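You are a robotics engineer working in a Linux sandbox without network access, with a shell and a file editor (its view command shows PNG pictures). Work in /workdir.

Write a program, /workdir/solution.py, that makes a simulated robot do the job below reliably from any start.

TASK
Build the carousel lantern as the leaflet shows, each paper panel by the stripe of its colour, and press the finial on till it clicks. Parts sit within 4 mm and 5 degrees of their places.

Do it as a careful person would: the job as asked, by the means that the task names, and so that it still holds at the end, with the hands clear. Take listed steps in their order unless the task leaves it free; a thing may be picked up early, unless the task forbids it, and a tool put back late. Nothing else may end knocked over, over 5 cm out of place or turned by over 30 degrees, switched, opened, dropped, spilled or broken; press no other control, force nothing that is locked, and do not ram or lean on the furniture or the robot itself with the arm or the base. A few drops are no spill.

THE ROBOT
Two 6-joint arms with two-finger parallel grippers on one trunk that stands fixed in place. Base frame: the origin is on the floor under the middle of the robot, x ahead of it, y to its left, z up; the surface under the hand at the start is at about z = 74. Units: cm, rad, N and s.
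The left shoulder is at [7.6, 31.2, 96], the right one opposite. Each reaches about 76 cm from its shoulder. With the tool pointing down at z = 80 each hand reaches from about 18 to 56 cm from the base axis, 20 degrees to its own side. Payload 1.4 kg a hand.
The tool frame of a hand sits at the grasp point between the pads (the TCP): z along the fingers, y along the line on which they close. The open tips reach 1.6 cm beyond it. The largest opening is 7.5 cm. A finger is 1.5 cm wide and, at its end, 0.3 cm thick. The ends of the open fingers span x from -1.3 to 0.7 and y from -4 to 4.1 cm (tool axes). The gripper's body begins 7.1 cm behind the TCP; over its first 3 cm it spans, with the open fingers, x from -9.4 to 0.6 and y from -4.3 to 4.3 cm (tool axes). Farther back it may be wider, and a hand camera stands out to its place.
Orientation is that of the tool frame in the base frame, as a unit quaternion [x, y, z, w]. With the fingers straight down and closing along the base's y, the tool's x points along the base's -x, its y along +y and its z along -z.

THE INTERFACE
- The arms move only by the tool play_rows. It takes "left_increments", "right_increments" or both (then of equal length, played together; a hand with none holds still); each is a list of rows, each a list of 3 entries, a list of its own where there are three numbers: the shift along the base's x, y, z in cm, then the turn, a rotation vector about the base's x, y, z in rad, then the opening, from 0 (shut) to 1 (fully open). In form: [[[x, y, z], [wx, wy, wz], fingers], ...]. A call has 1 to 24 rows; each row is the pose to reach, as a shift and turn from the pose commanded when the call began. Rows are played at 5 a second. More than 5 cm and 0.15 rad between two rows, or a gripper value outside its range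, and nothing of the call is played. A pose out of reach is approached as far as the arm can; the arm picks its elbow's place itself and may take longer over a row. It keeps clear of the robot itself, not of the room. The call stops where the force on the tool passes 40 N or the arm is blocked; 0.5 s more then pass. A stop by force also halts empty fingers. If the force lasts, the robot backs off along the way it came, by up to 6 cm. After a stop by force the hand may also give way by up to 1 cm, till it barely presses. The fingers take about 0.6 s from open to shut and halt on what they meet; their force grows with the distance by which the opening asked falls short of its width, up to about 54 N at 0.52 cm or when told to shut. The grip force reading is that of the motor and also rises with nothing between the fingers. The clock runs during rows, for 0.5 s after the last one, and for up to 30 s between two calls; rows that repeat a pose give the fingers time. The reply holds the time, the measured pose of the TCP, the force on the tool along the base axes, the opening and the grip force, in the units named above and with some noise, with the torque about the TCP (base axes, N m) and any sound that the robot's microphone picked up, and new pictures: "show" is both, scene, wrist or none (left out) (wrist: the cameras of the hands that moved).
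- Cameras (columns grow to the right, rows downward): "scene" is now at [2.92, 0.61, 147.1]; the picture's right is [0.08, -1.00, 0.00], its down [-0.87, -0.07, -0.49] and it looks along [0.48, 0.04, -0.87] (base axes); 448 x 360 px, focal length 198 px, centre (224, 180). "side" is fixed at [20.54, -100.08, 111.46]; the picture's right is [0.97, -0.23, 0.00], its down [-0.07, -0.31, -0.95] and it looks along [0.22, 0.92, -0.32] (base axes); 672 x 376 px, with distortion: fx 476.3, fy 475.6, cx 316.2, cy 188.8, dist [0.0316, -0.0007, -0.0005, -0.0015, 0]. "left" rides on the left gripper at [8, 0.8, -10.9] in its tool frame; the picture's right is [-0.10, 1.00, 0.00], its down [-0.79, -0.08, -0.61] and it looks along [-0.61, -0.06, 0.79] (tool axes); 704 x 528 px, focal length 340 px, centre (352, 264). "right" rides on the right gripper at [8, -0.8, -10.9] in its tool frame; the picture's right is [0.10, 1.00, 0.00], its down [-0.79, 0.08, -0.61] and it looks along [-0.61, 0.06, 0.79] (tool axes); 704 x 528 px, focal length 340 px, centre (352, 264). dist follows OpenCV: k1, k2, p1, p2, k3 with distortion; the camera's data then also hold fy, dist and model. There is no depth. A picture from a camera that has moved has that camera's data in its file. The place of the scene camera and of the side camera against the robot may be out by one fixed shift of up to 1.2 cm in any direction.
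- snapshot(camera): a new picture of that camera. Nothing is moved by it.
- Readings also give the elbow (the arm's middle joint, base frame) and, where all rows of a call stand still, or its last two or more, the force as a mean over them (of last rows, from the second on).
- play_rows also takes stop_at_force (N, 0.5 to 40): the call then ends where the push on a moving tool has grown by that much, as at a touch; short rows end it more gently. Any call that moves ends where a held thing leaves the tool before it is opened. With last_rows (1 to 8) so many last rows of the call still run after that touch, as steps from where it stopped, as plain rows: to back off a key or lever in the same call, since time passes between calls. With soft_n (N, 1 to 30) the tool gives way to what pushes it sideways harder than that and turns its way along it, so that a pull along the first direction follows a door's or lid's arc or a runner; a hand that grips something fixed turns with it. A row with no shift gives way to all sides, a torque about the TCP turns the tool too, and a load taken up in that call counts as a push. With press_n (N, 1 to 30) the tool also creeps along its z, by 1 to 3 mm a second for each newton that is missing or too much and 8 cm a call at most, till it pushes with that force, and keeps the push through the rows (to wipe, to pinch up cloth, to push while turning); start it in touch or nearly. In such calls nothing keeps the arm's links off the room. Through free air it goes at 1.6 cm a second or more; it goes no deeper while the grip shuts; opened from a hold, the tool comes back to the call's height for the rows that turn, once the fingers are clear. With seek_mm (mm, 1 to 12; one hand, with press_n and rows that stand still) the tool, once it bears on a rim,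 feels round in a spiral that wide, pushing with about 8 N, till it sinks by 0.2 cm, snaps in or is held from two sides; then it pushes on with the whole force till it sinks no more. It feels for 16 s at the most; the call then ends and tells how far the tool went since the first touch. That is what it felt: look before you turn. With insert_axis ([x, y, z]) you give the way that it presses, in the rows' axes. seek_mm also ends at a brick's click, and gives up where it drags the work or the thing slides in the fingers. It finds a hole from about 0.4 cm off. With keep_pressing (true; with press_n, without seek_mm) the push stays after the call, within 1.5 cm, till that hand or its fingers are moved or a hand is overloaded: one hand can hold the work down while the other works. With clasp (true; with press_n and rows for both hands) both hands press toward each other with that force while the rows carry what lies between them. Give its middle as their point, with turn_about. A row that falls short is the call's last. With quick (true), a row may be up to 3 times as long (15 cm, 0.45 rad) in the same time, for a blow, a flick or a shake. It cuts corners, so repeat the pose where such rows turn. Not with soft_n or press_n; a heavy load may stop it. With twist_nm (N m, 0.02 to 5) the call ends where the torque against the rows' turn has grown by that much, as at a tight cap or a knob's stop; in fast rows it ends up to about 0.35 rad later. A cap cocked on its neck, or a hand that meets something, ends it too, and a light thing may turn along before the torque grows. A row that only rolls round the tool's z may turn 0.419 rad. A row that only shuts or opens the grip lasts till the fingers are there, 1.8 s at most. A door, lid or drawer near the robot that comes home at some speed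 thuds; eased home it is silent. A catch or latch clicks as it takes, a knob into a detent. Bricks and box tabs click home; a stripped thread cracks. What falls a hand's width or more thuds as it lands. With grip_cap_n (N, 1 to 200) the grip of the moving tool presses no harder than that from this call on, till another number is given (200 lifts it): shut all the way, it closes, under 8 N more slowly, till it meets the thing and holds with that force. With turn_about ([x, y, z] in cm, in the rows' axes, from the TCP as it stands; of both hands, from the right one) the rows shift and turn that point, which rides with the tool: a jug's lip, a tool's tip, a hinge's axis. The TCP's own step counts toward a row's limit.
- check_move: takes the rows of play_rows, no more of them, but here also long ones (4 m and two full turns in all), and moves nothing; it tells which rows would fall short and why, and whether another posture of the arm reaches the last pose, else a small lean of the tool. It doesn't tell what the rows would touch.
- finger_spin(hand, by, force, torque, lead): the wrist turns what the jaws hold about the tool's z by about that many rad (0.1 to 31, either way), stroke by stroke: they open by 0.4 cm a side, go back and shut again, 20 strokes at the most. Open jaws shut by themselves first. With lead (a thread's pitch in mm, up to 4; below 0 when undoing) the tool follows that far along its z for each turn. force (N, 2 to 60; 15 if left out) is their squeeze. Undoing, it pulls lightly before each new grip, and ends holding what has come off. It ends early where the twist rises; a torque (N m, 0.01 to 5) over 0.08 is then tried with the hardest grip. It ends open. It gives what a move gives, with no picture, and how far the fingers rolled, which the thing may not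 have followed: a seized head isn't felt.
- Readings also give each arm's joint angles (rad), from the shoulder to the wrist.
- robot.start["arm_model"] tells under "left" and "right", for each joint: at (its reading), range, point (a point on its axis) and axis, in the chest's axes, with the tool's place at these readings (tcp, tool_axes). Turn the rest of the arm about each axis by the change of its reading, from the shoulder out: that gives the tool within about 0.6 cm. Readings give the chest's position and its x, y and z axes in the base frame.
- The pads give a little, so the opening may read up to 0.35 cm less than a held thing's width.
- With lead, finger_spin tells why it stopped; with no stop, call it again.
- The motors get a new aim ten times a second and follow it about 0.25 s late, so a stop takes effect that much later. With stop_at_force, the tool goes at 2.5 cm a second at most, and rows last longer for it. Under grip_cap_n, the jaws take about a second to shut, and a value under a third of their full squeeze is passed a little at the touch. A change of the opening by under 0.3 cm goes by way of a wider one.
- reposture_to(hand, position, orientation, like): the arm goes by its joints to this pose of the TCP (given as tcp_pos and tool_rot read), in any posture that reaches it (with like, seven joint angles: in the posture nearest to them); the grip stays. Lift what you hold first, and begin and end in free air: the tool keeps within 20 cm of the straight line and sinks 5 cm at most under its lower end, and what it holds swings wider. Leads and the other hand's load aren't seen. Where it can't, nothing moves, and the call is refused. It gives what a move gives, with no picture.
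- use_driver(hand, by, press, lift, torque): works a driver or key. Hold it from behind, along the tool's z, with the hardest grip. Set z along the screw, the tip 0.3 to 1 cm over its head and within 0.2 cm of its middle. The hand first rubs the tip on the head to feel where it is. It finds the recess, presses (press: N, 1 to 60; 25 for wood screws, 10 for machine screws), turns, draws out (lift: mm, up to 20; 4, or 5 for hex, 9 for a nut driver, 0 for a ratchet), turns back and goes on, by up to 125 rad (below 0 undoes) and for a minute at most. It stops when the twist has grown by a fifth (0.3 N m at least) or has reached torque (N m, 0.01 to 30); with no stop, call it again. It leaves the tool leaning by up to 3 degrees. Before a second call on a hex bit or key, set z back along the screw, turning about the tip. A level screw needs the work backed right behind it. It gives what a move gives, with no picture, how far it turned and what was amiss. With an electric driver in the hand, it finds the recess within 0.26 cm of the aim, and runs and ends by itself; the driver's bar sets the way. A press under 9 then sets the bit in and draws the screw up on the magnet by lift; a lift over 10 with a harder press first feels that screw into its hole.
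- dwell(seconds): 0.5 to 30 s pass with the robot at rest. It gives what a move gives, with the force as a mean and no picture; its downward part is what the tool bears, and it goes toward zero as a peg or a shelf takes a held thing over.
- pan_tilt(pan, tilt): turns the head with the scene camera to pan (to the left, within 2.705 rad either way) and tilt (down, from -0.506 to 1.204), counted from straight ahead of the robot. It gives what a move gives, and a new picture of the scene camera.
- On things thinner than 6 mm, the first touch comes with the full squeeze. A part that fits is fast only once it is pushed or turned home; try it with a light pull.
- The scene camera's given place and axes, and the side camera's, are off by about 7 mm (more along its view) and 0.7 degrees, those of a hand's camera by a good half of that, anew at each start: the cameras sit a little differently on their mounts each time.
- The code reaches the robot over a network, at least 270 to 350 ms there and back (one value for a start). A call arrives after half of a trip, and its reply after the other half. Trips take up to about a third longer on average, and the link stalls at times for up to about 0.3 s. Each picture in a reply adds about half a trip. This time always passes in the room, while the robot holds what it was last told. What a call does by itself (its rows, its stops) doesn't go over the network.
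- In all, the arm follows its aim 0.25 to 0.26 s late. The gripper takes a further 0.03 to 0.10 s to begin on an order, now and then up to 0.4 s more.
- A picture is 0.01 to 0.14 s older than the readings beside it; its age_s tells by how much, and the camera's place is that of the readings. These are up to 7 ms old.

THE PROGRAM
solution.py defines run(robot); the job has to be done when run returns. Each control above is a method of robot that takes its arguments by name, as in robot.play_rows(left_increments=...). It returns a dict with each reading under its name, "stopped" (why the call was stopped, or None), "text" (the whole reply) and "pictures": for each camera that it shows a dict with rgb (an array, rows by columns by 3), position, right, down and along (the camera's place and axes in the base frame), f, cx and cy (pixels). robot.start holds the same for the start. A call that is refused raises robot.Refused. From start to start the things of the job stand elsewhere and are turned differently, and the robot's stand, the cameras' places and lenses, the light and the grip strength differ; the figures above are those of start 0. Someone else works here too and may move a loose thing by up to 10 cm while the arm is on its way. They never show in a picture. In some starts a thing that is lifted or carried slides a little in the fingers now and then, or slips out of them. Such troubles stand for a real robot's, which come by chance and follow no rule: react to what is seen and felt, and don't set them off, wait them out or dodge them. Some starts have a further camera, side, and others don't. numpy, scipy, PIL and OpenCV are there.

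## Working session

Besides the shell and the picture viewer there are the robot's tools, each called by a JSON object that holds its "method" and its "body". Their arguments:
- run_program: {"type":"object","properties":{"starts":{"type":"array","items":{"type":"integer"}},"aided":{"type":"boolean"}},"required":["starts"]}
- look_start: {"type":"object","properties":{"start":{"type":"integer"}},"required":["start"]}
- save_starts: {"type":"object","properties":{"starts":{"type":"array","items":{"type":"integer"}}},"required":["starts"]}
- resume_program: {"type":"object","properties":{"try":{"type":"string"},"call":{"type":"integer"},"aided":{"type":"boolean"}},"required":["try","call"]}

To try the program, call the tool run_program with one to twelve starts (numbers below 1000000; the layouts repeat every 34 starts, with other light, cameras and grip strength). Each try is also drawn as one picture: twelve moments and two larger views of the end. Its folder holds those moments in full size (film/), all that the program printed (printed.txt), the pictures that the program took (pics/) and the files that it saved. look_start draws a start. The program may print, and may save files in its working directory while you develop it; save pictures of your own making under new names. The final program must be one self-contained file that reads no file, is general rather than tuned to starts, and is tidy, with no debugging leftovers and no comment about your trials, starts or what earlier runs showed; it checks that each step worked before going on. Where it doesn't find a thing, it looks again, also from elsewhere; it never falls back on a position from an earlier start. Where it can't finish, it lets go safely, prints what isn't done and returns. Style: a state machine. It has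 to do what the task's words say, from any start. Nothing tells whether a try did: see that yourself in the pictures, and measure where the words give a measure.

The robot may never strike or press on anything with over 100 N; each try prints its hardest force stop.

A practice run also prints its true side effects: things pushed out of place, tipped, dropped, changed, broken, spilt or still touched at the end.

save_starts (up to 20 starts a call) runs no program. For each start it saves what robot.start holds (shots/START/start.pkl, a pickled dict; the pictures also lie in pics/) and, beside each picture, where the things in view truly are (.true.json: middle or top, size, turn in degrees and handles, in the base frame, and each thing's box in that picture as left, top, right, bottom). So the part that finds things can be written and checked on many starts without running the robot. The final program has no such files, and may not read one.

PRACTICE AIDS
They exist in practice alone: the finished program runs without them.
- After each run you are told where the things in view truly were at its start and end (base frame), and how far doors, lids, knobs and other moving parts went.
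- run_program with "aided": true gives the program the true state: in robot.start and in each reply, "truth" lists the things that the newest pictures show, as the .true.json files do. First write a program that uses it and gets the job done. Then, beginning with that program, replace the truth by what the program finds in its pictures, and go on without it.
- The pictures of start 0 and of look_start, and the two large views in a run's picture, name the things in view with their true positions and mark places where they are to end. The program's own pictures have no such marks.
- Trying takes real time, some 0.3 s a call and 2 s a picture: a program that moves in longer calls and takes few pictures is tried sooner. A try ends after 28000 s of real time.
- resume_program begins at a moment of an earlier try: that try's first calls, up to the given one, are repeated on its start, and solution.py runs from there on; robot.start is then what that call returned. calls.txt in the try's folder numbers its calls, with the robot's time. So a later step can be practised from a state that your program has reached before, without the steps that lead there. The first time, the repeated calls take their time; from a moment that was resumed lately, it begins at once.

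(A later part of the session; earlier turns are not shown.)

```bash
cd /workdir; cat src/arm.py src/plan.py
```

```text
# ---------------------------------------------------------------- one arm

OPEN = 7.5
BACKLASH = np.array([3.6, 1.4, 0.4, 0.4, 1.9, 1.0]) * 1e-3
FRICTION = np.array([7.0, 21.0, 16.0, 14.0, 10.0, 9.0]) * 1e-3      # how far a joint trails its aim
DROOP = np.array([0.0, -3.0, -2.5, 0.0, 0.0, 0.0]) * 1e-3            # the aim at which a joint is unstrained
PULSE = np.array([15.0, 31.0, 22.0, 21.0, 16.0, 12.0]) * 1e-3       # the least pulse of the aim that moves a joint
PULSE_GAIN = np.array([0.35, 0.58, 0.5, 0.47, 0.36, 0.25])          # the share of the rest that the joint follows
SCATTER = np.array([1.8, 2.5, 2.7, 1.5, 1.1, 0.8]) * 1e-3           # how far it is off after a pulse
STIFFNESS = np.array([80.0, 80.0, 80.0, 10.0, 10.0, 10.0]) * 100    # N cm / rad
FEELERS = [1, 3, 4]
SAG = np.array([0.9, 1.1, 4.5, 13.0]) * 1e-3
SLACK = 2e-3
BENDING = np.array([3.0, 2.5, 2.0, 3.0, 5.0, 2.0]) * 1e-3


def finger_balls():
    """Balls that fill a finger whose pad is the plane y = 0."""
    rows = []
    for z, radius in ((1.38, 0.22), (0.95, 0.22), (0.5, 0.25), (0.0, 0.25), (-0.5, 0.28), (-1.1, 0.35),
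                      (-1.8, 0.5), (-2.7, 0.7), (-3.8, 0.95), (-5.0, 1.1), (-6.1, 1.15)):
        far = np.interp(z, (-5.1, -4.1, -1.8, 0.0, 1.6), (-9.5, -6.3, -3.2, -1.5, -0.6)) + radius
        count = int((0.7 - radius - far) / (1.5 * radius)) + 2
        rows += [(x, radius, z, radius) for x in np.linspace(far, 0.7 - radius, count)]
    return np.array(rows)


FINGER_BALLS = finger_balls()
PALM_BALLS = np.array([(x, y, -8.4, 1.5) for x in (-0.9, -3.2, -5.6, -7.9) for y in (-3.2, -1.1, 1.1, 3.2)]
                      + [(-4.4, 0, -11.5, 3.2), (-4.4, 0, -14.5, 3.1), (-4.4, 0, -17.5, 3.1)]
                      + [(x, 0, -13.2 + 0.1 * x, 0.9) for x in (0.0, 1.7, 3.4, 5.1)])


def gravity_torques(hand, q):
    _, p, axes = chain(hand, q)
    centres = np.array([(p[1] + p[2]) / 2, (p[2] + p[3]) / 2, (p[3] + p[4]) / 2, p[4] - 5.3 * axes[5]])
    weights = np.array([1.5, 1.0, 0.45, 1.2]) * 0.0981
    levers = [weights[j - 1:] @ (centres[j - 1:] - p[j]) for j in range(1, 5)]
    return np.array([lever[0] * axis[1] - lever[1] * axis[0] for lever, axis in zip(levers, axes[1:])])


def moved_balls(T, balls):
    return np.column_stack([apply(T, balls[:, :3]), balls[:, 3]])


class Arm:
    """What an arm's readings mean, and how to aim it so that it truly arrives."""

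    def __init__(self, rig, hand):
        self.rig, self.world, self.hand = rig, rig.world, hand
        self.world.arms.append(self)
        self.mount = Body(self.world, hand + " mount")
        self.world.put(self.mount, pose(shoulder(hand)), [1.5, 1.5, 1.0, 0.007, 0.007, 0.0])
        self.slots = self.world.reserve(self, 22)
        self.errors = np.concatenate([np.zeros(6), SAG, BACKLASH, np.zeros(6)])
        sigma = np.concatenate([[0.025, 0.025, 0.025, 0.05, 0.04, 0.05], 0.4 * SAG + 4e-4,
                                0.25 * BACKLASH + 2e-4, [SLACK] * 6])
        self.world.covariance[self.slots, self.slots] = np.diag(sigma ** 2)
        self.camera = Body(self.world, hand + " camera")
        self.world.put(self.camera, camera_mount(hand), [0.25, 0.25, 0.6, 0.008, 0.008, 0.008], self)
        self.read = self.joints_in(rig.robot.start)
        self.aim = self.read.copy()
        self.play, self.lean = np.zeros(6), np.zeros(6)
        self.trail, self.pulse = np.array([DROOP + FRICTION, DROOP - FRICTION]), np.array([PULSE, PULSE])
        self.grip, self.opening, self.held = OPEN, OPEN, None
        self.refresh()
        self.world.measure(None, self, self.tool, np.diag([1.5, 1.5, 1.5, 0, 0, 0]), np.zeros(6))

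    # ---- as a node of the world

    def basis(self, q, play):
        G = np.zeros((6, 22))
        G[:, :6] = G[:, 16:] = np.eye(6)
        G[1:5, 6:10] = np.diag(gravity_torques(self.hand, q))
        G[:, 10:16] = -np.diag(play)
        return G

    def refresh(self):
        G = self.basis(self.read, self.play)
        self.joints = self.read + G @ self.errors
        self.offset = self.mount.local @ pose(-shoulder(self.hand))
        self.tool, points, axes = self.chain(self.joints)
        self.twists = np.vstack([np.cross(points, axes).T, axes.T]) @ G

    def chain(self, q):
        T, points, axes = chain(self.hand, q)
        return self.offset @ T, apply(self.offset, points), axes @ self.offset[:3, :3].T

    def tool_at(self, q):
        return self.offset @ forward(self.hand, q)

    def joints_for(self, tool):
        return inverse(self.hand, inv(self.offset) @ tool)

    def pose(self):
        return self.tool

    def jacobian(self):
        J = self.mount.jacobian()
        J[:, self.slots] = self.twists
        return J

    def correct(self, step):
        self.errors += step[self.slots]
        self.refresh()

    def hand_balls(self, opening):
        fingers = [(FINGER_BALLS + [0, opening / 2, 0, 0]) * [1, side, 1, 1] for side in (-1, 1)]
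        return np.vstack(fingers + [PALM_BALLS, [8.3, 0.8 * SIDE[self.hand], -12.2, 2.0]])

    def balls(self, q=None, local=None):
        """Balls that fill the arm, and those given in the tool's frame, with these joints."""
        T, p, axes = self.chain(self.joints if q is None else q)
        links = [(*(p[1] + share * (p[2] - p[1])), 4.5) for share in (0.5, 0.75, 1.0)]
        links += [(*(p[3] + share * (p[2] + 5.0 * UP - p[3])), 4.2) for share in (0.0, 0.2, 0.4, 0.6, 0.8, 1.0)]
        links.append((*(p[4] + 7.0 * axes[4] + 0.3 * (p[3] - p[4])), 4.6))
        return np.vstack([moved_balls(T, self.hand_balls(self.opening) if local is None else local), links])

    # ---- readings

    def joints_in(self, reply):
        """The joints as read, from all that a reply tells of them."""
        q = joints_from_reading(self.hand, reply[self.hand + "_joint angles"])
        T = forward(self.hand, q)
        turn = Rotation.from_quat(reply[self.hand + "_tool_rot"]).as_matrix()
        miss = np.concatenate([reply[self.hand + "_tcp_pos"] - T[:3, 3], rotvec(turn @ T[:3, :3].T)])
        trust = np.repeat([1 / 0.015, 1 / 0.0014], 3)
        J = jacobian(self.hand, q) * trust[:, None]
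        return q + np.linalg.solve(J.T @ J + np.eye(6) / 0.0012 ** 2, J.T @ (miss * trust))

    def note(self, read, play=None):
        """Takes in a new reading; what the model cannot explain fades as the arm moves on."""
        change = read - self.read
        self.play = np.clip(self.play + change / BACKLASH, -1, 1) if play is None else play
        keep = math.exp(-np.abs(change).max() / 0.3)
        slack = slice(self.slots.stop - 6, self.slots.stop)
        P = self.world.covariance
        P[slack] *= keep
        P[:, slack] *= keep
        P[slack, slack] += np.diag((1 - keep ** 2) * SLACK ** 2 + np.minimum(0.15 * np.abs(change), 5e-4) ** 2)
        self.errors[16:] *= keep
        self.read = read
        self.refresh()

    def calm(self):
        """The aim that leaves all joints at rest where they are."""
        return self.read + self.trail.mean(0)

    # ---- moving

    def send(self, aims, **options):
        """Plays rows that aim at these joints; false if the arm was stopped or fell short."""
        for k in range(0, len(aims), 24):
            start = forward(self.hand, self.aim)
            poses = [forward(self.hand, q) for q in aims[k:k + 24]]
            rows = [[(T[:3, 3] - start[:3, 3]).tolist(), rotvec(T[:3, :3] @ start[:3, :3].T).tolist(),
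                     self.grip / OPEN] for T in poses]
            reply = self.rig.call("play_rows", **{self.hand + "_increments": rows}, **options)
            self.aim = aims[k:k + 24][-1].copy()
            self.reply = reply
            if reply["stopped"] or "out of reach" in reply["text"]:
                self.note(self.joints_in(reply))
                self.aim, self.lean = self.read.copy(), np.zeros(6)
                return False
        return True

    def in_steps(self, aims):
        """The same aims, with rows put in between where one would be too long."""
        rows, last = [], self.aim
        for q in aims:
            A, B = forward(self.hand, last), forward(self.hand, q)
            count = int(max(distance(A, B) / 4.8, angle(A, B) / 0.144)) + 1
            rows += [last + (q - last) * (k + 1) / count for k in range(count)]
            last = q
        return rows

    def follow(self, path, rest=1, free=True):
        """Takes the true joints along a path, a row for each point, leading each joint by its friction."""
        aims, last, play = [], self.joints, self.play.copy()
        edge, stretch = last.copy(), np.zeros(6)
        for q in path:
            going = np.abs(q - edge) > 0.0015
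            lean = np.where(going, np.sign(q - edge), self.lean)
            stretch = np.where(lean == self.lean, stretch, 0.0) + np.abs(q - last)
            edge = np.where(going, q, edge)
            play, self.lean, last = np.where(going, lean, play), lean, q
            aims.append(q - self.basis(q, play) @ self.errors + ((1 + np.outer([1, -1], lean)) * self.trail).mean(0))
        before = self.read
        if not self.send(self.in_steps(aims) + [aims[-1]] * rest):
            return False
        read = self.joints_in(self.reply)
        self.note(read, np.where(stretch > 0.012, play, np.clip(self.play + (read - before) / BACKLASH, -1, 1)))
        if free:
            which = (self.lean < 0).astype(int), np.arange(6)
            news = np.clip(self.aim - self.read - self.trail[which], -0.5 * FRICTION, 0.5 * FRICTION)
            self.trail[which] += 0.2 * (stretch > 0.03) * news
        else:
            self.strained()
        return True

    def strained(self):
        """A push bends the arm in ways that its readings do not show."""
        slack = slice(self.slots.stop - 6, self.slots.stop)
        self.world.covariance[slack, slack] += np.diag(np.square(BENDING))

    def line(self, goal, step=1.0, start=None):
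        """The joints along a straight way of the tool, or None if it leaves the arm's reach."""
        start = self.tool if start is None else start
        count = int(max(distance(start, goal) / step, angle(start, goal) / (0.04 * step))) + 1
        path = [self.joints_for(between(start, goal, (k + 1) / count)) for k in range(count)]
        return path if min(map(joint_margin, path)) > 0.0 else None

    def glide(self, goal, step=1.0, **options):
        path = self.line(goal, step)
        return path is not None and self.follow(path, **options)

    def nudge(self, change):
        """Knocks some joints on by small steps, with one short pulse of their aims, and leaves all calm."""
        way = np.sign(change) * (np.abs(change) > 3e-4)
        wanted = np.abs(way) * (change + BACKLASH * (way - self.play))
        which = (way < 0).astype(int), np.arange(6)
        calm, before = self.calm(), self.read
        self.lean = np.zeros(6)
        if not self.send(self.in_steps([calm, calm + way * self.pulse[which] + wanted / PULSE_GAIN, calm + wanted])):
            return False
        self.note(self.joints_in(self.reply))
        log('    nudge', wanted * 1e3, (self.read - before) * 1e3, self.pulse[which] * 1e3)  #D
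        short = way * (wanted - self.read + before) / PULSE_GAIN
        self.pulse[which] = np.clip(self.pulse[which] + 0.3 * short, 0.6 * PULSE, 1.6 * PULSE)
        return True

    def levers(self, point):
        """How a frame that rides on the tool shifts and turns with each joint."""
        J = jacobian(self.hand, self.joints)
        J[:3] -= hat(self.tool[:3, :3] @ point[:3, 3]) @ J[3:]
        return J

    def fall(self, point):
        """The shift of such a frame when the shoulder alone lowers it by 1 cm."""
        J = self.levers(point)
        return -J[:3, 1] / J[2, 1]

    def miss(self, point, goal, tolerance, height=0.0):
        """How far such a frame is from its goal, and what each joint does about it, in tolerances.

        With a height, it is to be so far up the arc on which the shoulder would lower it to the goal.
        """
        here, skew = self.tool @ point, np.eye(6)
        error = np.concatenate([goal[:3, 3] - here[:3, 3], rotvec(goal[:3, :3] @ here[:3, :3].T)])
        if height:
            error[:3] -= height * self.fall(point)
            skew[:2, 2] = self.fall(point)[:2]
        weigh = np.kron(np.eye(2), goal[:3, :3].T) @ skew / np.asarray(tolerance, float)[:, None]
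        return weigh @ error, weigh @ self.levers(point)

    def is_at(self, *target):
        return np.abs(self.miss(*target)[0]).max() <= 1.0

    def settle(self, *target, tries=5):
        """Nudges the joints that help most until the frame is within the tolerance (in the goal's axes)."""
        for _ in range(tries):
            if self.is_at(*target):
                break
            error, J = self.miss(*target)
            options = []
            for used in list(itertools.product((0.0, 1.0), repeat=6))[1:]:
                A = J * used
                change = np.linalg.solve(A.T @ A + np.eye(6) / 0.03 ** 2, A.T @ error)
                change *= min(1.0, 0.02 / max(np.abs(change).max(), 1e-9))
                risk = np.square(A).sum(0) @ (SCATTER ** 2 + np.square(0.25 * change))
                options.append((np.square(error - A @ change).sum() + risk, change))
            if not self.nudge(min(options, key=lambda option: option[0])[1]):
                break
        return self.is_at(*target)

    def feel(self, point, shifts, step=0.2):
        """Takes such a frame through small shifts with only the shoulder and the soft wrist, ready for a touch."""
        J, path, last = self.levers(point)[:3, FEELERS], [], np.zeros(3)
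        for shift in shifts:
            for s in np.linspace(last, shift, int(np.linalg.norm(shift - last) / step) + 2)[1:]:
                path.append(self.joints + np.eye(6)[:, FEELERS] @ np.linalg.solve(J, s))
            last = shift
        self.lean = np.zeros(6)
        return self.follow(path, free=False)

    def fingers(self, width, force=None):
        """Opens or shuts the grip to this width, with the arm at rest."""
        self.grip = min(width, OPEN)
        options = {} if force is None else {"grip_cap_n": force}
        if self.send([self.aim] * (4 if width == 0.0 else 2), **options):
            self.note(self.joints_in(self.reply))


class Rig:
    """The robot with its two arms and its cameras."""

    def __init__(self, robot):
        self.robot, self.world = robot, World()
        self.arms = [Arm(self, hand) for hand in HANDS]
        self.head = Body(self.world, "scene camera")
        self.heard = ""

    def call(self, name, **arguments):
        reply = getattr(self.robot, name)(**arguments)
        self.heard += " ".join(line for line in reply["text"].splitlines() if "click" in line)
        for arm in self.arms:
            arm.opening = float(reply[arm.hand + "_opening"])
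            if arm.hand + "_increments" not in arguments:
                read = arm.joints_in(reply)
                if distance(forward(arm.hand, read), forward(arm.hand, arm.read)) > 0.06:
                    arm.note(read)
        return reply

    def other(self, arm):
        return self.arms[1 - self.arms.index(arm)]

    def look(self, arm):
        data = self.robot.snapshot(camera=arm.hand)["pictures"][arm.hand]
        read = inverse(arm.hand, camera_pose(data) @ inv(camera_mount(arm.hand)))
        if read is not None and np.abs(read - arm.read).max() < 0.05:
            arm.note(read)
        rail = [(0.3, y, z) for y in np.linspace(-3, 3, 13) for z in (-7.6, -8.2, -8.8)]
        return Picture(self.world, arm.camera, data, apply(arm.tool, rail))

    def look_from_above(self):
        data = self.robot.snapshot(camera="scene")["pictures"]["scene"]
        self.world.put(self.head, camera_pose(data), [0.5, 0.5, 0.8, 0.012, 0.012, 0.012])
        slab = [(x, y, 86.0) for x in range(6, 15, 2) for y in range(-16, 17, 4)]
        return Picture(self.world, self.head, data, np.array(slab))


# ---------------------------------------------------------------- keeping clear of things

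SAFE = 1.3
BACK_OFF = 4.0


def backed_off(tool, by=BACK_OFF):
    return tool @ pose((0, 0, -by))


def shape_balls(shape):
    """Balls that roughly fill a shape's solids."""
    rows = []
    for *centre, hx, hy, hz, is_round in shape.solids:
        half = np.array([hx, hy, hz])
        radius = max(half.min(), 0.2)
        spans = np.maximum(half - radius, 0.0)
        steps = [np.linspace(-s, s, int(math.ceil(2 * s / max(1.4 * radius, 1.2) - 0.01)) + 1) for s in spans]
        points = np.array(list(itertools.product(*steps)))
        if is_round:
            points[:, :2] *= np.minimum(1.0, spans[0] / (np.hypot(*points[:, :2].T) + 1e-9))[:, None]
        rows.append(np.column_stack([points + centre, np.full(len(points), radius)]))
    return np.vstack(rows)


def balls_gap(a, b):
    return float((cdist(a[:, :3], b[:, :3]) - a[:, 3:] - b[:, 3]).min(initial=99.0))


class Room:
    """The room that one arm has, with a given opening of its grip and what it carries."""

    def __init__(self, arm, opening=None, load=None, ignore=(), partner=None, extra=()):
        self.arm = arm
        things = [b for b in arm.world.things() if not b.rides_on(arm) and b not in ignore]
        self.solids = Solids([(b.shape, b.pose()) for b in things] + list(extra))
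        self.local = arm.hand_balls(arm.opening if opening is None else opening)
        self.local[:, 3] += np.clip(-0.07 * self.local[:, 2], 0.0, 0.5)
        if load is not None:
            self.local = np.vstack([self.local, moved_balls(load[1], shape_balls(load[0]))])
        self.partner = arm.rig.other(arm).balls() if partner is None else partner

    @classmethod
    def now(cls, arm, **options):
        return cls(arm, load=None if arm.held is None else (arm.held.shape, arm.held.local), **options)

    def gap(self, q):
        if joint_margin(q) < 0.02:
            return -9.0
        balls = self.arm.balls(q, self.local)
        return min(self.solids.gap(balls), balls_gap(balls, self.partner) - 1.2)

    def gap_at(self, *tools):
        return min(self.gap(self.arm.joints_for(T)) for T in tools)

    def way_out(self, tool):
        """A pose straight behind this one where the hand has room, or as much as it gets."""
        best, best_gap = None, -math.inf
        for by in np.arange(BACK_OFF, 13.0):
            gap = self.gap_at(backed_off(tool, by))
            if gap > best_gap + 0.15:
                best, best_gap = backed_off(tool, by), gap
            if gap > SAFE + 0.2 or gap < best_gap - 0.3:
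                break
        return best

    @staticmethod
    def span(a, b):
        """At most how far anything on the arm travels between two postures."""
        return float(np.linalg.norm((b - a) * [55, 55, 50, 36, 30, 16]))

    def is_free(self, a, b, ends):
        length, done = self.span(a, b), 0.0
        while done < length:
            q = a + (b - a) * done / length
            need = min([SAFE] + [gap - 0.2 + 0.04 * self.span(q, end) for end, gap in ends])
            gap = self.gap(q)
            if gap < need:
                return False
            done += max(1.0, gap - 0.5)
        return True

    def route(self, start, goal):
        """Postures to go by in straight joint moves (two random trees that meet), or None."""
        ends = [(q, min(self.gap(q), SAFE)) for q in (start, goal)]
        if self.is_free(start, goal, ends):
            return [start, goal]
        trees = [[[start]], [[goal]]]
        for attempt in range(500):
            grown, waiting = trees[attempt % 2], trees[1 - attempt % 2]
            if attempt < 6:
                branch = grown[0]
                T = self.arm.tool_at(branch[0])
                q = self.arm.joints_for(shifted(T, (5 * UP, -6 * T[:3, 2], 10 * UP)[attempt // 2]))
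            else:
                branch = grown[RANDOM.integers(len(grown))]
                q = branch[-1] + RANDOM.normal(size=6) * [0.2, 0.2, 0.25, 0.3, 0.25, 0.4] * RANDOM.uniform(0.2, 1.3)
            if self.gap(q) > min(SAFE, ends[attempt % 2][1]) and self.is_free(branch[-1], q, ends):
                grown.append(branch + [q])
                for far in sorted(waiting, key=lambda b: self.span(b[-1], q))[:3]:
                    if self.is_free(q, far[-1], ends):
                        way = grown[-1] + far[::-1]
                        return self.shortened(way[::-1] if attempt % 2 else way, ends)
        return None

    def shortened(self, way, ends):
        for _ in range(3):
            k = 1
            while k < len(way) - 1:
                nearer = (way[k - 1] + 2 * way[k] + way[k + 1]) / 4
                if self.is_free(way[k - 1], way[k + 1], ends):
                    del way[k]
                    continue
                if self.is_free(way[k - 1], nearer, ends) and self.is_free(nearer, way[k + 1], ends):
                    way[k] = nearer
                k += 1
        return way

    def paced(self, way):
        """A point for each row along a route: slower near things, at corners and at the ends."""
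        path = []
        for a, b in zip(way, way[1:]):
            A, B = self.arm.tool_at(a), self.arm.tool_at(b)
            length = max(distance(A, B), 0.6 * self.span(a, b), 32 * angle(A, B), 1e-3)
            done = 0.0
            while done < length:
                room = self.gap(a + (b - a) * done / length)
                done += min(4.3, 1.2 + 1.2 * max(room, 0.0), 1.5 + done, 0.8 + 0.55 * (length - done))
                path.append(a + (b - a) * min(done / length, 1.0))
        return path


def viewpoint(hand, target, reach, azimuth, slant, offside):
    """The tool pose whose camera sees the target from this far, this much off the fingers' direction."""
    ray = np.array([math.sin(slant) * math.cos(azimuth), math.sin(slant) * math.sin(azimuth), -math.cos(slant)])
    R = down(azimuth, slant - offside)
    return pose(target - reach * ray - R @ camera_mount(hand)[:3, 3], R)


def strain(q):
    """A cost for postures near the joints' ends or with the arm stretched out."""
    margin = joint_margin(q)
    return math.inf if margin < 0.05 else 6.0 * max(0.0, 0.3 - margin) ** 2 / 0.09


def share_in_sight(arm, q, points, solids, partner):
    """The share of these points that the arm's camera would see from this posture."""
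    camera = arm.tool_at(q) @ arm.camera.local
    seen, eye = apply(inv(camera), points), camera[:3, 3]
    balls = np.vstack([arm.balls(q), partner])
    balls = balls[np.linalg.norm(balls[:, :3] - eye, axis=1) > balls[:, 3] + 2.5]
    framed = (np.abs(seen[:, :2]) < seen[:, 2:] * [0.95, 0.7]).all(1)
    return float(np.mean(framed & ~balls_hide(balls, points, eye, 0.4) & ~solids.hide(points, eye, 0.0)))


def best_view(arm, points, reach, wish, through=(), partner=None, extra=()):
    """A free posture from which the camera sees these points; `wish` prices its azimuth and slant."""
    room = Room.now(arm, partner=partner, extra=extra)
    solids = Solids([(b.shape, b.pose()) for b in arm.world.things() if b not in through])
    options = []
    for azimuth, slant in itertools.product(np.arange(-180, 180, 15) * DEGREE, np.arange(12, 85, 9) * DEGREE):
        price = wish(azimuth, slant)
        for scale, offside in itertools.product((0.85, 1.0, 1.2, 1.45, 1.8), (8, 22, 36)) if price < 12 else ():
            q = arm.joints_for(viewpoint(arm.hand, points.mean(0), scale * reach, azimuth, slant, offside * DEGREE))
            if strain(q) < math.inf:
                options.append((price + strain(q) + 3 * abs(math.log(scale)) + 0.01 * room.span(q, arm.joints), q))
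    best, best_cost = None, math.inf
    for cost, q in sorted(options, key=lambda option: option[0]):
        if cost >= best_cost:
            break
        if room.gap(q) > SAFE + 0.4:
            cost += 8 * (1 - share_in_sight(arm, q, points, solids, room.partner))
            if cost < best_cost:
                best, best_cost = q, cost
    return best


def liking(azimuth=None, slant=45 * DEGREE, weight=1.0):
    """A wish for views from about this direction."""
    def price(a, s):
        off = 0.0 if azimuth is None else wrap(a - azimuth)
        return weight * (np.square(off / 0.5) + np.square((s - slant) / 0.3))
    return price
```

```bash
cd /workdir; cat src/parts.py src/skills.py
```

```text
# ---------------------------------------------------------------- the parts, and how they may be held

HOVER = 1.8
NOBODY = np.zeros((0, 4))
HERE = np.eye(4)


class Grip:
    """A tool pose in a part's frame that puts the pads, this far beyond the TCP, on a point."""

    def __init__(self, point, yaw, pitch, depth, cost=0.0, roll=0):
        R = down(yaw * DEGREE, pitch * DEGREE, roll * DEGREE)
        self.pose, self.cost = pose(np.array(point, float) - depth * R[:, 2], R), cost


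class Part(Body):
    """A piece of the lantern. Its `mouth` goes `entry` deep into its place; it is lifted by `lift` to come free."""

    sides, width, spare, force = 24, 1.0, 2.4, 54
    lift, entry, mouth, span = 2.0, 1.0, 0.0, 1.2
    aim = (0.08, 0.08, 0.2, 0.025, 0.025, 0.3)

    def __init__(self, kit, name, shape):
        super().__init__(kit.world, name, shape)
        self.kit = kit
        self.turns = [pose(turn=rot_z(2 * math.pi * k / self.sides)) for k in range(self.sides)]
        body = Solids([(shape, HERE)])
        hand = kit.rig.arms[0].hand_balls(self.width + self.spare)
        self.grips = [g for g in self.ways_to_hold() if body.gap(moved_balls(g.pose, hand)) > 0.25]

    def ways_to_hold(self):
        raise NotImplementedError

    def places(self):
        """The poses in which the part may end."""
        raise NotImplementedError

    def bearers(self, place):
        """The things to be measured before the part goes to this place."""
        return [self.kit.base]

    def nearest_place(self, goal):
        """The end pose, as now known, that is most like this one."""
        place = min(self.places(), key=lambda T: distance(T, goal))
        return min((place @ turn for turn in self.turns), key=lambda T: angle(T, goal))


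class Light(Part):
    width, spare, force, entry = 3.6, 2.0, 30, WELL_DEPTH

    def ways_to_hold(self):
        return [Grip((0, 0, 1.25 + 0.004 * abs(pitch)), 0, pitch, 1.2, abs(pitch - 20) / 20)
                for pitch in (-30, -15, 0, 15, 28, 38, 46)]

    def places(self):
        wells = [self.kit.base.pose() @ pose((0, y, -WELL_DEPTH)) for y in (-WELL, WELL)]
        others = [light.pose() for light in self.kit.lights if light is not self and light.local is not None]
        return [well for well in wells if all(distance(well, T) > 2.5 for T in others)]


class Spindle(Part):
    width, lift, entry, mouth = 1.6, TENON + 1.0, TENON, -TENON

    def ways_to_hold(self):
        return [Grip((0, 0, 1.9), 0, pitch, 0.6, abs(pitch - 28) / 20) for pitch in (15, 28, 38, 46)]

    def places(self):
        return [self.kit.base.pose()]


class Carousel(Part):
    width, lift, entry, mouth = 1.4, 4.5, 1.5, -1.5

    def ways_to_hold(self):
        return [Grip((0, 0, 1.3), 0, pitch, 0.9, abs(pitch - 15) / 20) for pitch in (0, 15, 28, 38, 46)]

    def places(self):
        return [pose(apply(self.kit.spindle.pose(), SPINDLE_HEIGHT * UP), self.kit.base.pose()[:3, :3])]

    def bearers(self, place):
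        return [self.kit.base, self.kit.spindle]


class Post(Part):
    sides, width, spare, lift, entry, mouth = 1, 1.8, 2.0, TENON + 1.0, TENON, -TENON
    aim = (0.08, 0.08, 0.2, 0.025, 0.025, 0.02)

    def ways_to_hold(self):
        return [Grip((0, 0, z), yaw, pitch, 0.3, z / 5 + abs(pitch - 28) / 25) for yaw in (0, 90, 180, 270)
                for z in (4, 6.5, 9, 11.5) for pitch in (-70, -55, -40, -20, 0, 15, 28, 40, 52, 65, 78)]

    def places(self):
        sockets = [self.kit.base.pose() @ pose(turn=rot_z(k * QUARTER)) @ pose((-SOCKET, SOCKET, 0)) for k in range(4)]
        others = [post.pose() for post in self.kit.posts if post is not self and post.local is not None]
        return [T for T in sockets if all(distance(T, there) > 2.5 for there in others)]


class Panel(Part):
    sides, width, spare, lift, entry, span = 2, 0.35, 2.4, 3.6, POST_HEIGHT, 4.5
    aim = (0.06, 0.08, 0.2, 0.02, 0.025, 0.006)

    def ways_to_hold(self):
        return [Grip((0, y, PANEL_HEIGHT - 0.7), 90, pitch, 0.8, abs(y) / 4 + abs(pitch - 15) / 40)
                for y in (-4.5, -2.2, 0, 2.2, 4.5) for pitch in (-45, -30, -15, 0, 15, 30, 45, 55, 65, 75)]

    def side(self):
        return self.kit.base.pose() @ pose(turn=rot_z(STRIPES.index(self.name) * QUARTER)) @ pose((SOCKET, 0, 0))

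    def places(self):
        side = self.side()
        posts = [inv(side) @ post.pose() for post in self.bearers(side)[1:]]
        if len(posts) != 2:
            return [side]
        a, b = sorted((min(apply(T, [(0.65, 0, POST_HEIGHT), (0, -0.65, POST_HEIGHT)]), key=lambda p: abs(p[1]))
                       for T in posts), key=lambda p: p[1])
        return [side @ pose((a + b) / 2 * [1, 1, 0], rot_z(math.atan2(a[0] - b[0], b[1] - a[1])))]

    def bearers(self, place):
        return [self.kit.base] + [post for post in self.kit.posts if distance(post.pose(), place) < SOCKET + 1.0]


class Frame(Part):
    sides, width, spare, lift, entry, span = 4, 1.8, 2.4, 2.5, 1.3, 7.0
    aim = (0.08, 0.08, 0.2, 0.015, 0.015, 0.008)

    def ways_to_hold(self):
        return [Grip((x, 0, 0.62 + 0.003 * pitch), 0, pitch, 1.25, abs(pitch - 10) / 20)
                for x in (-3.1, 2.4) for pitch in (0, 12, 24, 36)]

    def places(self):
        return [self.kit.base.pose() @ pose((0, 0, POST_HEIGHT))]

    def bearers(self, place):
        return [self.kit.base] + self.kit.posts


class Finial(Part):
    width, spare, entry = 2.8, 2.0, 1.0

    def ways_to_hold(self):
        return [Grip((0, 0, 2.05), 0, pitch, 0.8, abs(pitch - 10) / 20) for pitch in range(-75, 91, 15)]

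    def places(self):
        return [self.kit.frame.pose() @ pose((0, 0, FRAME_THICKNESS))]

    def bearers(self, place):
        return [self.kit.frame]


class Kit:
    """All things on the table."""

    def __init__(self, rig):
        self.rig, self.world = rig, rig.world
        self.trunk = Body(self.world, "trunk", trunk_shape())
        self.world.put(self.trunk, np.eye(4), np.zeros(6))
        self.table = Body(self.world, "table", table_shape())
        self.leaflet = Body(self.world, "leaflet", leaflet_shape())
        self.base = Body(self.world, "base", base_shape())
        self.rack = Body(self.world, "rack", rack_shape())
        self.tray = Body(self.world, "tray", tray_shape())
        self.lights = [Light(self, "tea light %d" % k, light_shape()) for k in (1, 2)]
        self.spindle = Spindle(self, "spindle", spindle_shape())
        self.carousel = Carousel(self, "carousel", carousel_shape())
        self.posts = [Post(self, "post %d" % k, post_shape()) for k in (1, 2, 3, 4)]
        self.panels = [Panel(self, colour, panel_shape(colour)) for colour in STRIPES]
        self.frame = Frame(self, "frame", frame_shape())
        self.finial = Finial(self, "finial", finial_shape())


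# ---------------------------------------------------------------- choosing hands and grips

PASSING = 7.0      # the cost of passing a part from hand to hand
MEETING = np.array([36.0, 0.0, 102.0])


def effort(room, *tools):
    """A cost for having the tool at all these poses; infinite where it cannot be."""
    joints = [room.arm.joints_for(T) for T in tools]
    cost = max(strain(q) for q in joints)
    for q in joints if cost < math.inf else ():
        gap = room.gap(q)
        if gap < 0.05:
            return math.inf
        cost += 1.5 * max(0.0, 0.8 - gap)
    return cost


def cheapest(options):
    return min(options, key=lambda option: option[0], default=(math.inf,))


def picks(arm, part):
    """The ways in which the arm can take the part: cost, grip and the tool's pose in the part's frame."""
    room = Room(arm, part.width + part.spare, ignore=[part], partner=NOBODY)
    found = []
    for grip, turn in itertools.product(part.grips, part.turns):
        tool = part.pose() @ turn @ grip.pose
        cost = effort(room, tool, backed_off(tool), shifted(tool, part.lift * UP))
        if cost < math.inf:
            found.append((cost + grip.cost, grip, turn @ grip.pose))
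    return sorted(found, key=lambda option: option[0])


class Placing:
    """The ways in which the hands can get a part to one of some places."""

    def __init__(self, part, places):
        self.part, self.places, self.rig = part, places, part.kit.rig
        self.rooms = {arm: Room(arm, part.width + part.spare / 2, ignore=[part], partner=NOBODY) for arm in self.rig.arms}
        self.hands = {arm: arm.hand_balls(part.width + part.spare) for arm in self.rig.arms}
        self.by_grip = {}

    def direct(self, arm, hold):
        """The least cost of placing the part with this hold, and the part's pose then."""
        options = []
        for goal in (place @ turn for place in self.places for turn in self.part.turns):
            tool = goal @ hold
            above = shifted(tool, (self.part.entry + HOVER) * UP)
            options.append((effort(self.rooms[arm], tool, backed_off(tool, 2.5), above), goal))
        return cheapest(options)

    def cost(self, arm, grip):
        if (arm, grip) not in self.by_grip:
            self.by_grip[arm, grip] = self.direct(arm, grip.pose)[0]
        return self.by_grip[arm, grip]

    def passing(self, starts, limit=math.inf):
        """The best way on from one of these (cost, arm, hold) by the other hand.

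        Gives the cost, that arm and hold, the other hand's hold and the part's pose when it is passed.
        """
        part, best = self.part, (limit,)
        pairs = [(cost + PASSING + grip.cost + self.cost(self.rig.other(arm), grip), arm, hold, turn @ grip.pose)
                 for cost, arm, hold in starts for grip in part.grips for turn in part.turns[::1 + part.sides // 12]]
        for cost, arm, hold, new_hold in sorted(pairs, key=lambda pair: pair[0]):
            if cost + 1.0 >= best[0]:
                break
            price, *meeting = self.meeting(arm, hold, new_hold)
            best = cheapest([best, (cost + price, arm, hold, new_hold, *meeting)])
        return best if len(best) > 1 else (math.inf,)

    def passing_twice(self, starts):
        """The same, where the part has to come back to the first hand in a new hold."""
        for cost, arm, hold in starts[:12]:
            middles = []
            for grip, turn in itertools.product(self.part.grips, self.part.turns[::1 + self.part.sides // 6]):
                price, *meeting = self.meeting(arm, hold, turn @ grip.pose)
                if price < math.inf:
                    middles.append((cost + PASSING + price, self.rig.other(arm), turn @ grip.pose, *meeting))
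            best = self.passing([middle[:3] for middle in middles])
            for _, _, new_hold, meeting in middles if best[0] < math.inf else ():
                if new_hold is best[2]:
                    return best[0], arm, hold, new_hold, meeting
        return (math.inf,)

    def meeting(self, giver, hold, new_hold):
        """The best pose of the part for the other hand to take it in: cost and pose."""
        taker, part = self.rig.other(giver), self.part
        wide = part.width + part.spare
        for one, two in ((0.0, 0.0), (0.0, BACK_OFF), (BACK_OFF, 0.0)):
            if balls_gap(moved_balls(backed_off(hold, one), self.hands[giver]),
                         moved_balls(backed_off(new_hold, two), self.hands[taker])) < 1.5:
                return (math.inf,)
        easy = [down(-0.9 * SIDE[arm.hand], 0.8) @ T[:3, :3].T for arm, T in ((giver, hold), (taker, new_hold))]
        mean = Rotation.from_matrix(easy).mean().as_matrix()
        options = []
        for scatter in RANDOM.normal(size=(300, 6)).clip(-2, 2) * [4.0, 4.0, 3.0, 0.5, 0.5, 0.5]:
            T = pose(MEETING + scatter[:3], rot(scatter[3:]) @ mean) @ pose(-(hold[:3, 3] + new_hold[:3, 3]) / 2)
            cost = strain(giver.joints_for(T @ hold)) + 0.6 * tilt_of(T)
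            if cost < math.inf:
                options.append((cost + strain(taker.joints_for(T @ new_hold)), T))
        for cost, T in sorted(options, key=lambda option: option[0])[:25]:
            if cost == math.inf:
                break
            for arm, mine, theirs in ((giver, hold, new_hold), (taker, new_hold, hold)):
                waiting = self.rig.other(arm)
                partner = waiting.balls(waiting.joints_for(T @ theirs), waiting.hand_balls(part.width))
                cost += effort(Room(arm, wide, ignore=[part], partner=partner), T @ mine, backed_off(T @ mine))
            if cost < math.inf and self.rooms[giver].solids.gap(moved_balls(T, shape_balls(part.shape))) > 2.0:
                return cost, T
        return (math.inf,)

    def best_way(self, starts, direct):
        best = cheapest([direct, self.passing(starts, direct[0])])
        return best if best[0] < math.inf else self.passing_twice(starts)

    def best_pick(self):
        """The best way to begin: cost, arm and hold."""
        starts = sorted(((cost, arm, hold, grip) for arm in self.rig.arms for cost, grip, hold in picks(arm, self.part)),
                        key=lambda start: start[0])
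        direct = cheapest([(cost + self.cost(arm, grip), arm, hold) for cost, arm, hold, grip in starts])
        return self.best_way([start[:3] for start in starts[:60]], direct)[:3]


# ---------------------------------------------------------------- what the hands can do

ON_PART = (0.2, 0.1, 0.15, 0.03, 0.05, 0.04)       # how well the open fingers are set, in the tool's axes
CLEAR = 0.6                                        # the height over a rim at which a part is lined up
SLIDE = (0.1, 0.02, 0.1, 0.005, 0.04, 0.005)       # how a part may shift between the pads


class Trouble(Exception):
    """A step did not work out."""


def around(point, size):
    return np.asarray(point) + size * np.array([(1, 1, 0), (1, -1, 0), (-1, 1, 0), (-1, -1, 0), (0, 0, 0)], float)


class Hands:
    """Moving, looking, taking and putting."""

    def __init__(self, rig, kit):
        self.rig, self.kit, self.world = rig, kit, rig.world

    # ---- moving

    def go(self, arm, q, grip=None):
        """Takes the arm to a posture by a free way; the other arm makes room if it has to."""
        if grip is not None and abs(grip - arm.grip) > 0.3:
            arm.fingers(grip)
        for attempt in range(3):
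            room = Room.now(arm)
            way = room.route(arm.joints, q) if room.gap(q) > -0.1 else None
            log('go', arm.hand, way and len(way), 'gap', room.gap(q), 'from', room.gap(arm.joints))  #D
            if way is None:
                if attempt == 0 and self.rig.other(arm).held is None:
                    self.rest(self.rig.other(arm))
            elif arm.follow(room.paced(way), rest=2):
                return
        raise Trouble("the %s arm finds no way" % arm.hand)

    def rest(self, arm):
        side = SIDE[arm.hand]
        room = Room.now(arm)
        q = arm.joints_for(pose((24, 38 * side, 108), down(0.0, 0.5)))
        way = room.route(arm.joints, q)
        log('rest', arm.hand, way and len(way))  #D
        if way is not None:
            arm.follow(room.paced(way))

    def withdraw(self, arm):
        arm.glide(Room(arm).way_out(arm.tool), 0.9)

    def make_room(self, arm, *tools):
        """Sends the other arm away if it is near any of these poses."""
        partner = self.rig.other(arm)
        joints = [q for q in map(arm.joints_for, tools) if q is not None]
        if partner.held is None and any(balls_gap(arm.balls(q), partner.balls()) < 3.0 for q in joints):
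            self.rest(partner)

    def carry(self, arm, poses, step=0.7, free=True):
        """Takes the held part along straight lines through these poses."""
        path, start = [], arm.tool
        for T in poses:
            goal = T @ inv(arm.held.local)
            piece = arm.line(goal, step, start)
            if piece is None:
                raise Trouble("the place of the %s is out of reach" % arm.held.name)
            path, start = path + piece, goal
        return arm.follow(path, free=free)

    # ---- looking

    def look(self, arm, *bodies):
        picture = self.rig.look(arm)
        return {body: picture.locate(body) for body in bodies}

    def view(self, arm, points, reach, wish, bodies, partner=None):
        """Takes a camera to where it sees these points, and measures the bodies; None if it has no such view."""
        q = best_view(arm, points, reach, wish, bodies[-1:], partner)
        if q is None:
            log('no view')  #D
            return None
        self.go(arm, q)
        return self.look(arm, *bodies)

    def watch(self, arm, goal):
        """Sets the free hand's camera to see, from the side, how the held part goes into its place."""
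        part, watcher = arm.held, self.rig.other(arm)
        tools = [shifted(goal, height * UP) @ inv(part.local) for height in (0.0, part.entry + HOVER)]
        tools.append(backed_off(tools[0], 7.0))
        busy = np.vstack([arm.balls()] + [arm.balls(q) for q in map(arm.joints_for, tools) if q is not None])
        mouth = apply(goal, (part.mouth + part.entry) * UP)
        sight = mouth - (tools[1] @ arm.camera.local)[:3, 3]
        bearing = math.atan2(sight[1], sight[0])

        def wish(azimuth, slant):
            return 4 * math.cos(azimuth - bearing) ** 2 + ((slant - 60 * DEGREE) / 0.3) ** 2

        points = np.vstack([around(mouth + 0.2 * UP, part.span), around(mouth + 2 * UP, part.span)])
        q = best_view(watcher, points, 17.0 + part.span, wish, [part], busy)
        if q is None:
            log('no watch')  #D
            return []
        self.go(watcher, q, OPEN)
        return [watcher]

    # ---- taking

    def take(self, arm, part, hold):
        """Grips a part that stands, lies or is held by the other hand."""
        giver = self.rig.other(arm) if self.rig.other(arm).held is part else None
        bearers = [part.parent] if isinstance(part.parent, Body) else []
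        tool = part.pose() @ hold
        before = Room(arm, part.width + part.spare, partner=None if giver else NOBODY).way_out(tool)
        self.make_room(arm, tool, before)
        self.go(arm, arm.joints_for(before), part.width + part.spare)
        if self.look(arm, *bearers, part)[part] is False:
            log('NOT SEEN', part.name)  #D
        if not arm.glide(part.pose() @ hold, 0.8):
            raise Trouble("the hand does not get to the " + part.name)
        self.look(arm, *bearers, part)
        arm.settle(HERE, part.pose() @ hold, ON_PART, tries=4)
        log('set', show(inv(part.pose() @ hold) @ arm.tool))  #D
        arm.fingers(0.0, part.force)
        log('grip', part.name, arm.opening, arm.reply[arm.hand + '_grasp_force'])  #D
        if abs(arm.opening - part.width + 0.1) > 0.3:
            arm.fingers(part.width + part.spare)
            self.withdraw(arm)
            raise Trouble("the fingers missed the " + part.name)
        if giver is not None:
            giver.fingers(part.width + part.spare)
            giver.held = None
        self.world.attach(part, arm)
        arm.held = part
        self.world.loosen(part, (0.06, 0.12, 0.06, 0.02, 0.02, 0.02), arm.tool)
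        self.look(arm, part)
        if giver is not None:
            self.withdraw(giver)
        else:
            arm.glide(shifted(arm.tool, part.lift * UP), 0.5, free=False)
        self.world.loosen(part, SLIDE, arm.tool)
        self.look(arm, part)
        log('held', show(inv(hold) @ inv(part.local)))  #D

    def pass_on(self, giver, new_hold, meeting):
        part, taker = giver.held, self.rig.other(giver)
        self.make_room(giver, meeting @ inv(part.local))
        self.go(giver, giver.joints_for(meeting @ inv(part.local)))
        self.look(giver, part)
        self.take(taker, part, new_hold)

    # ---- putting

    def measure(self, arms, goal):
        """Looks at the held part and its place; gives the place as it is now known."""
        part = arms[0].held
        for arm in arms:
            self.look(arm, *part.bearers(goal), part)
        return part.nearest_place(goal)

    def bring(self, arm, goal):
        """Brings the held part over its place; gives the arms that see it, and the place."""
        part = arm.held
        tools = [shifted(goal, height * UP) @ inv(part.local) for height in (part.entry + HOVER, 0.0)]
        self.make_room(arm, *tools)
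        self.go(arm, arm.joints_for(tools[0]))
        self.world.loosen(part, SLIDE, arm.tool)
        goal = self.measure([arm], goal)
        arms = [arm] + self.watch(arm, goal)
        return arms, self.measure(arms, goal)

    def line_up(self, arms, goal, lead=HERE):
        """Sets the part's mouth on the arc that leads down to the rim of its place."""
        arm, part = arms[0], arms[0].held
        mouth = pose(part.mouth * UP)
        above = pose(part.entry * UP) @ lead
        self.carry(arm, [shifted(goal @ above, -CLEAR * arm.fall(part.local @ mouth))], 0.5)
        for attempt in range(4):
            goal = self.measure(arms, goal)
            target = part.local @ mouth, goal @ above @ mouth, part.aim, CLEAR
            log('  lined', 10 * (arm.miss(*target)[0] * part.aim)[:3], np.degrees((arm.miss(*target)[0] * part.aim)[3:]))  #D
            if arm.is_at(*target):
                break
            arm.settle(*target)
        return goal

    def let_go(self, arm, parent):
        part = arm.held
        arm.fingers(part.width + part.spare / 2)
        self.world.attach(part, parent)
        arm.held = None
        self.world.loosen(part, (0.08, 0.08, 0.15, 0.015, 0.015, 0.015))
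        self.withdraw(arm)
```

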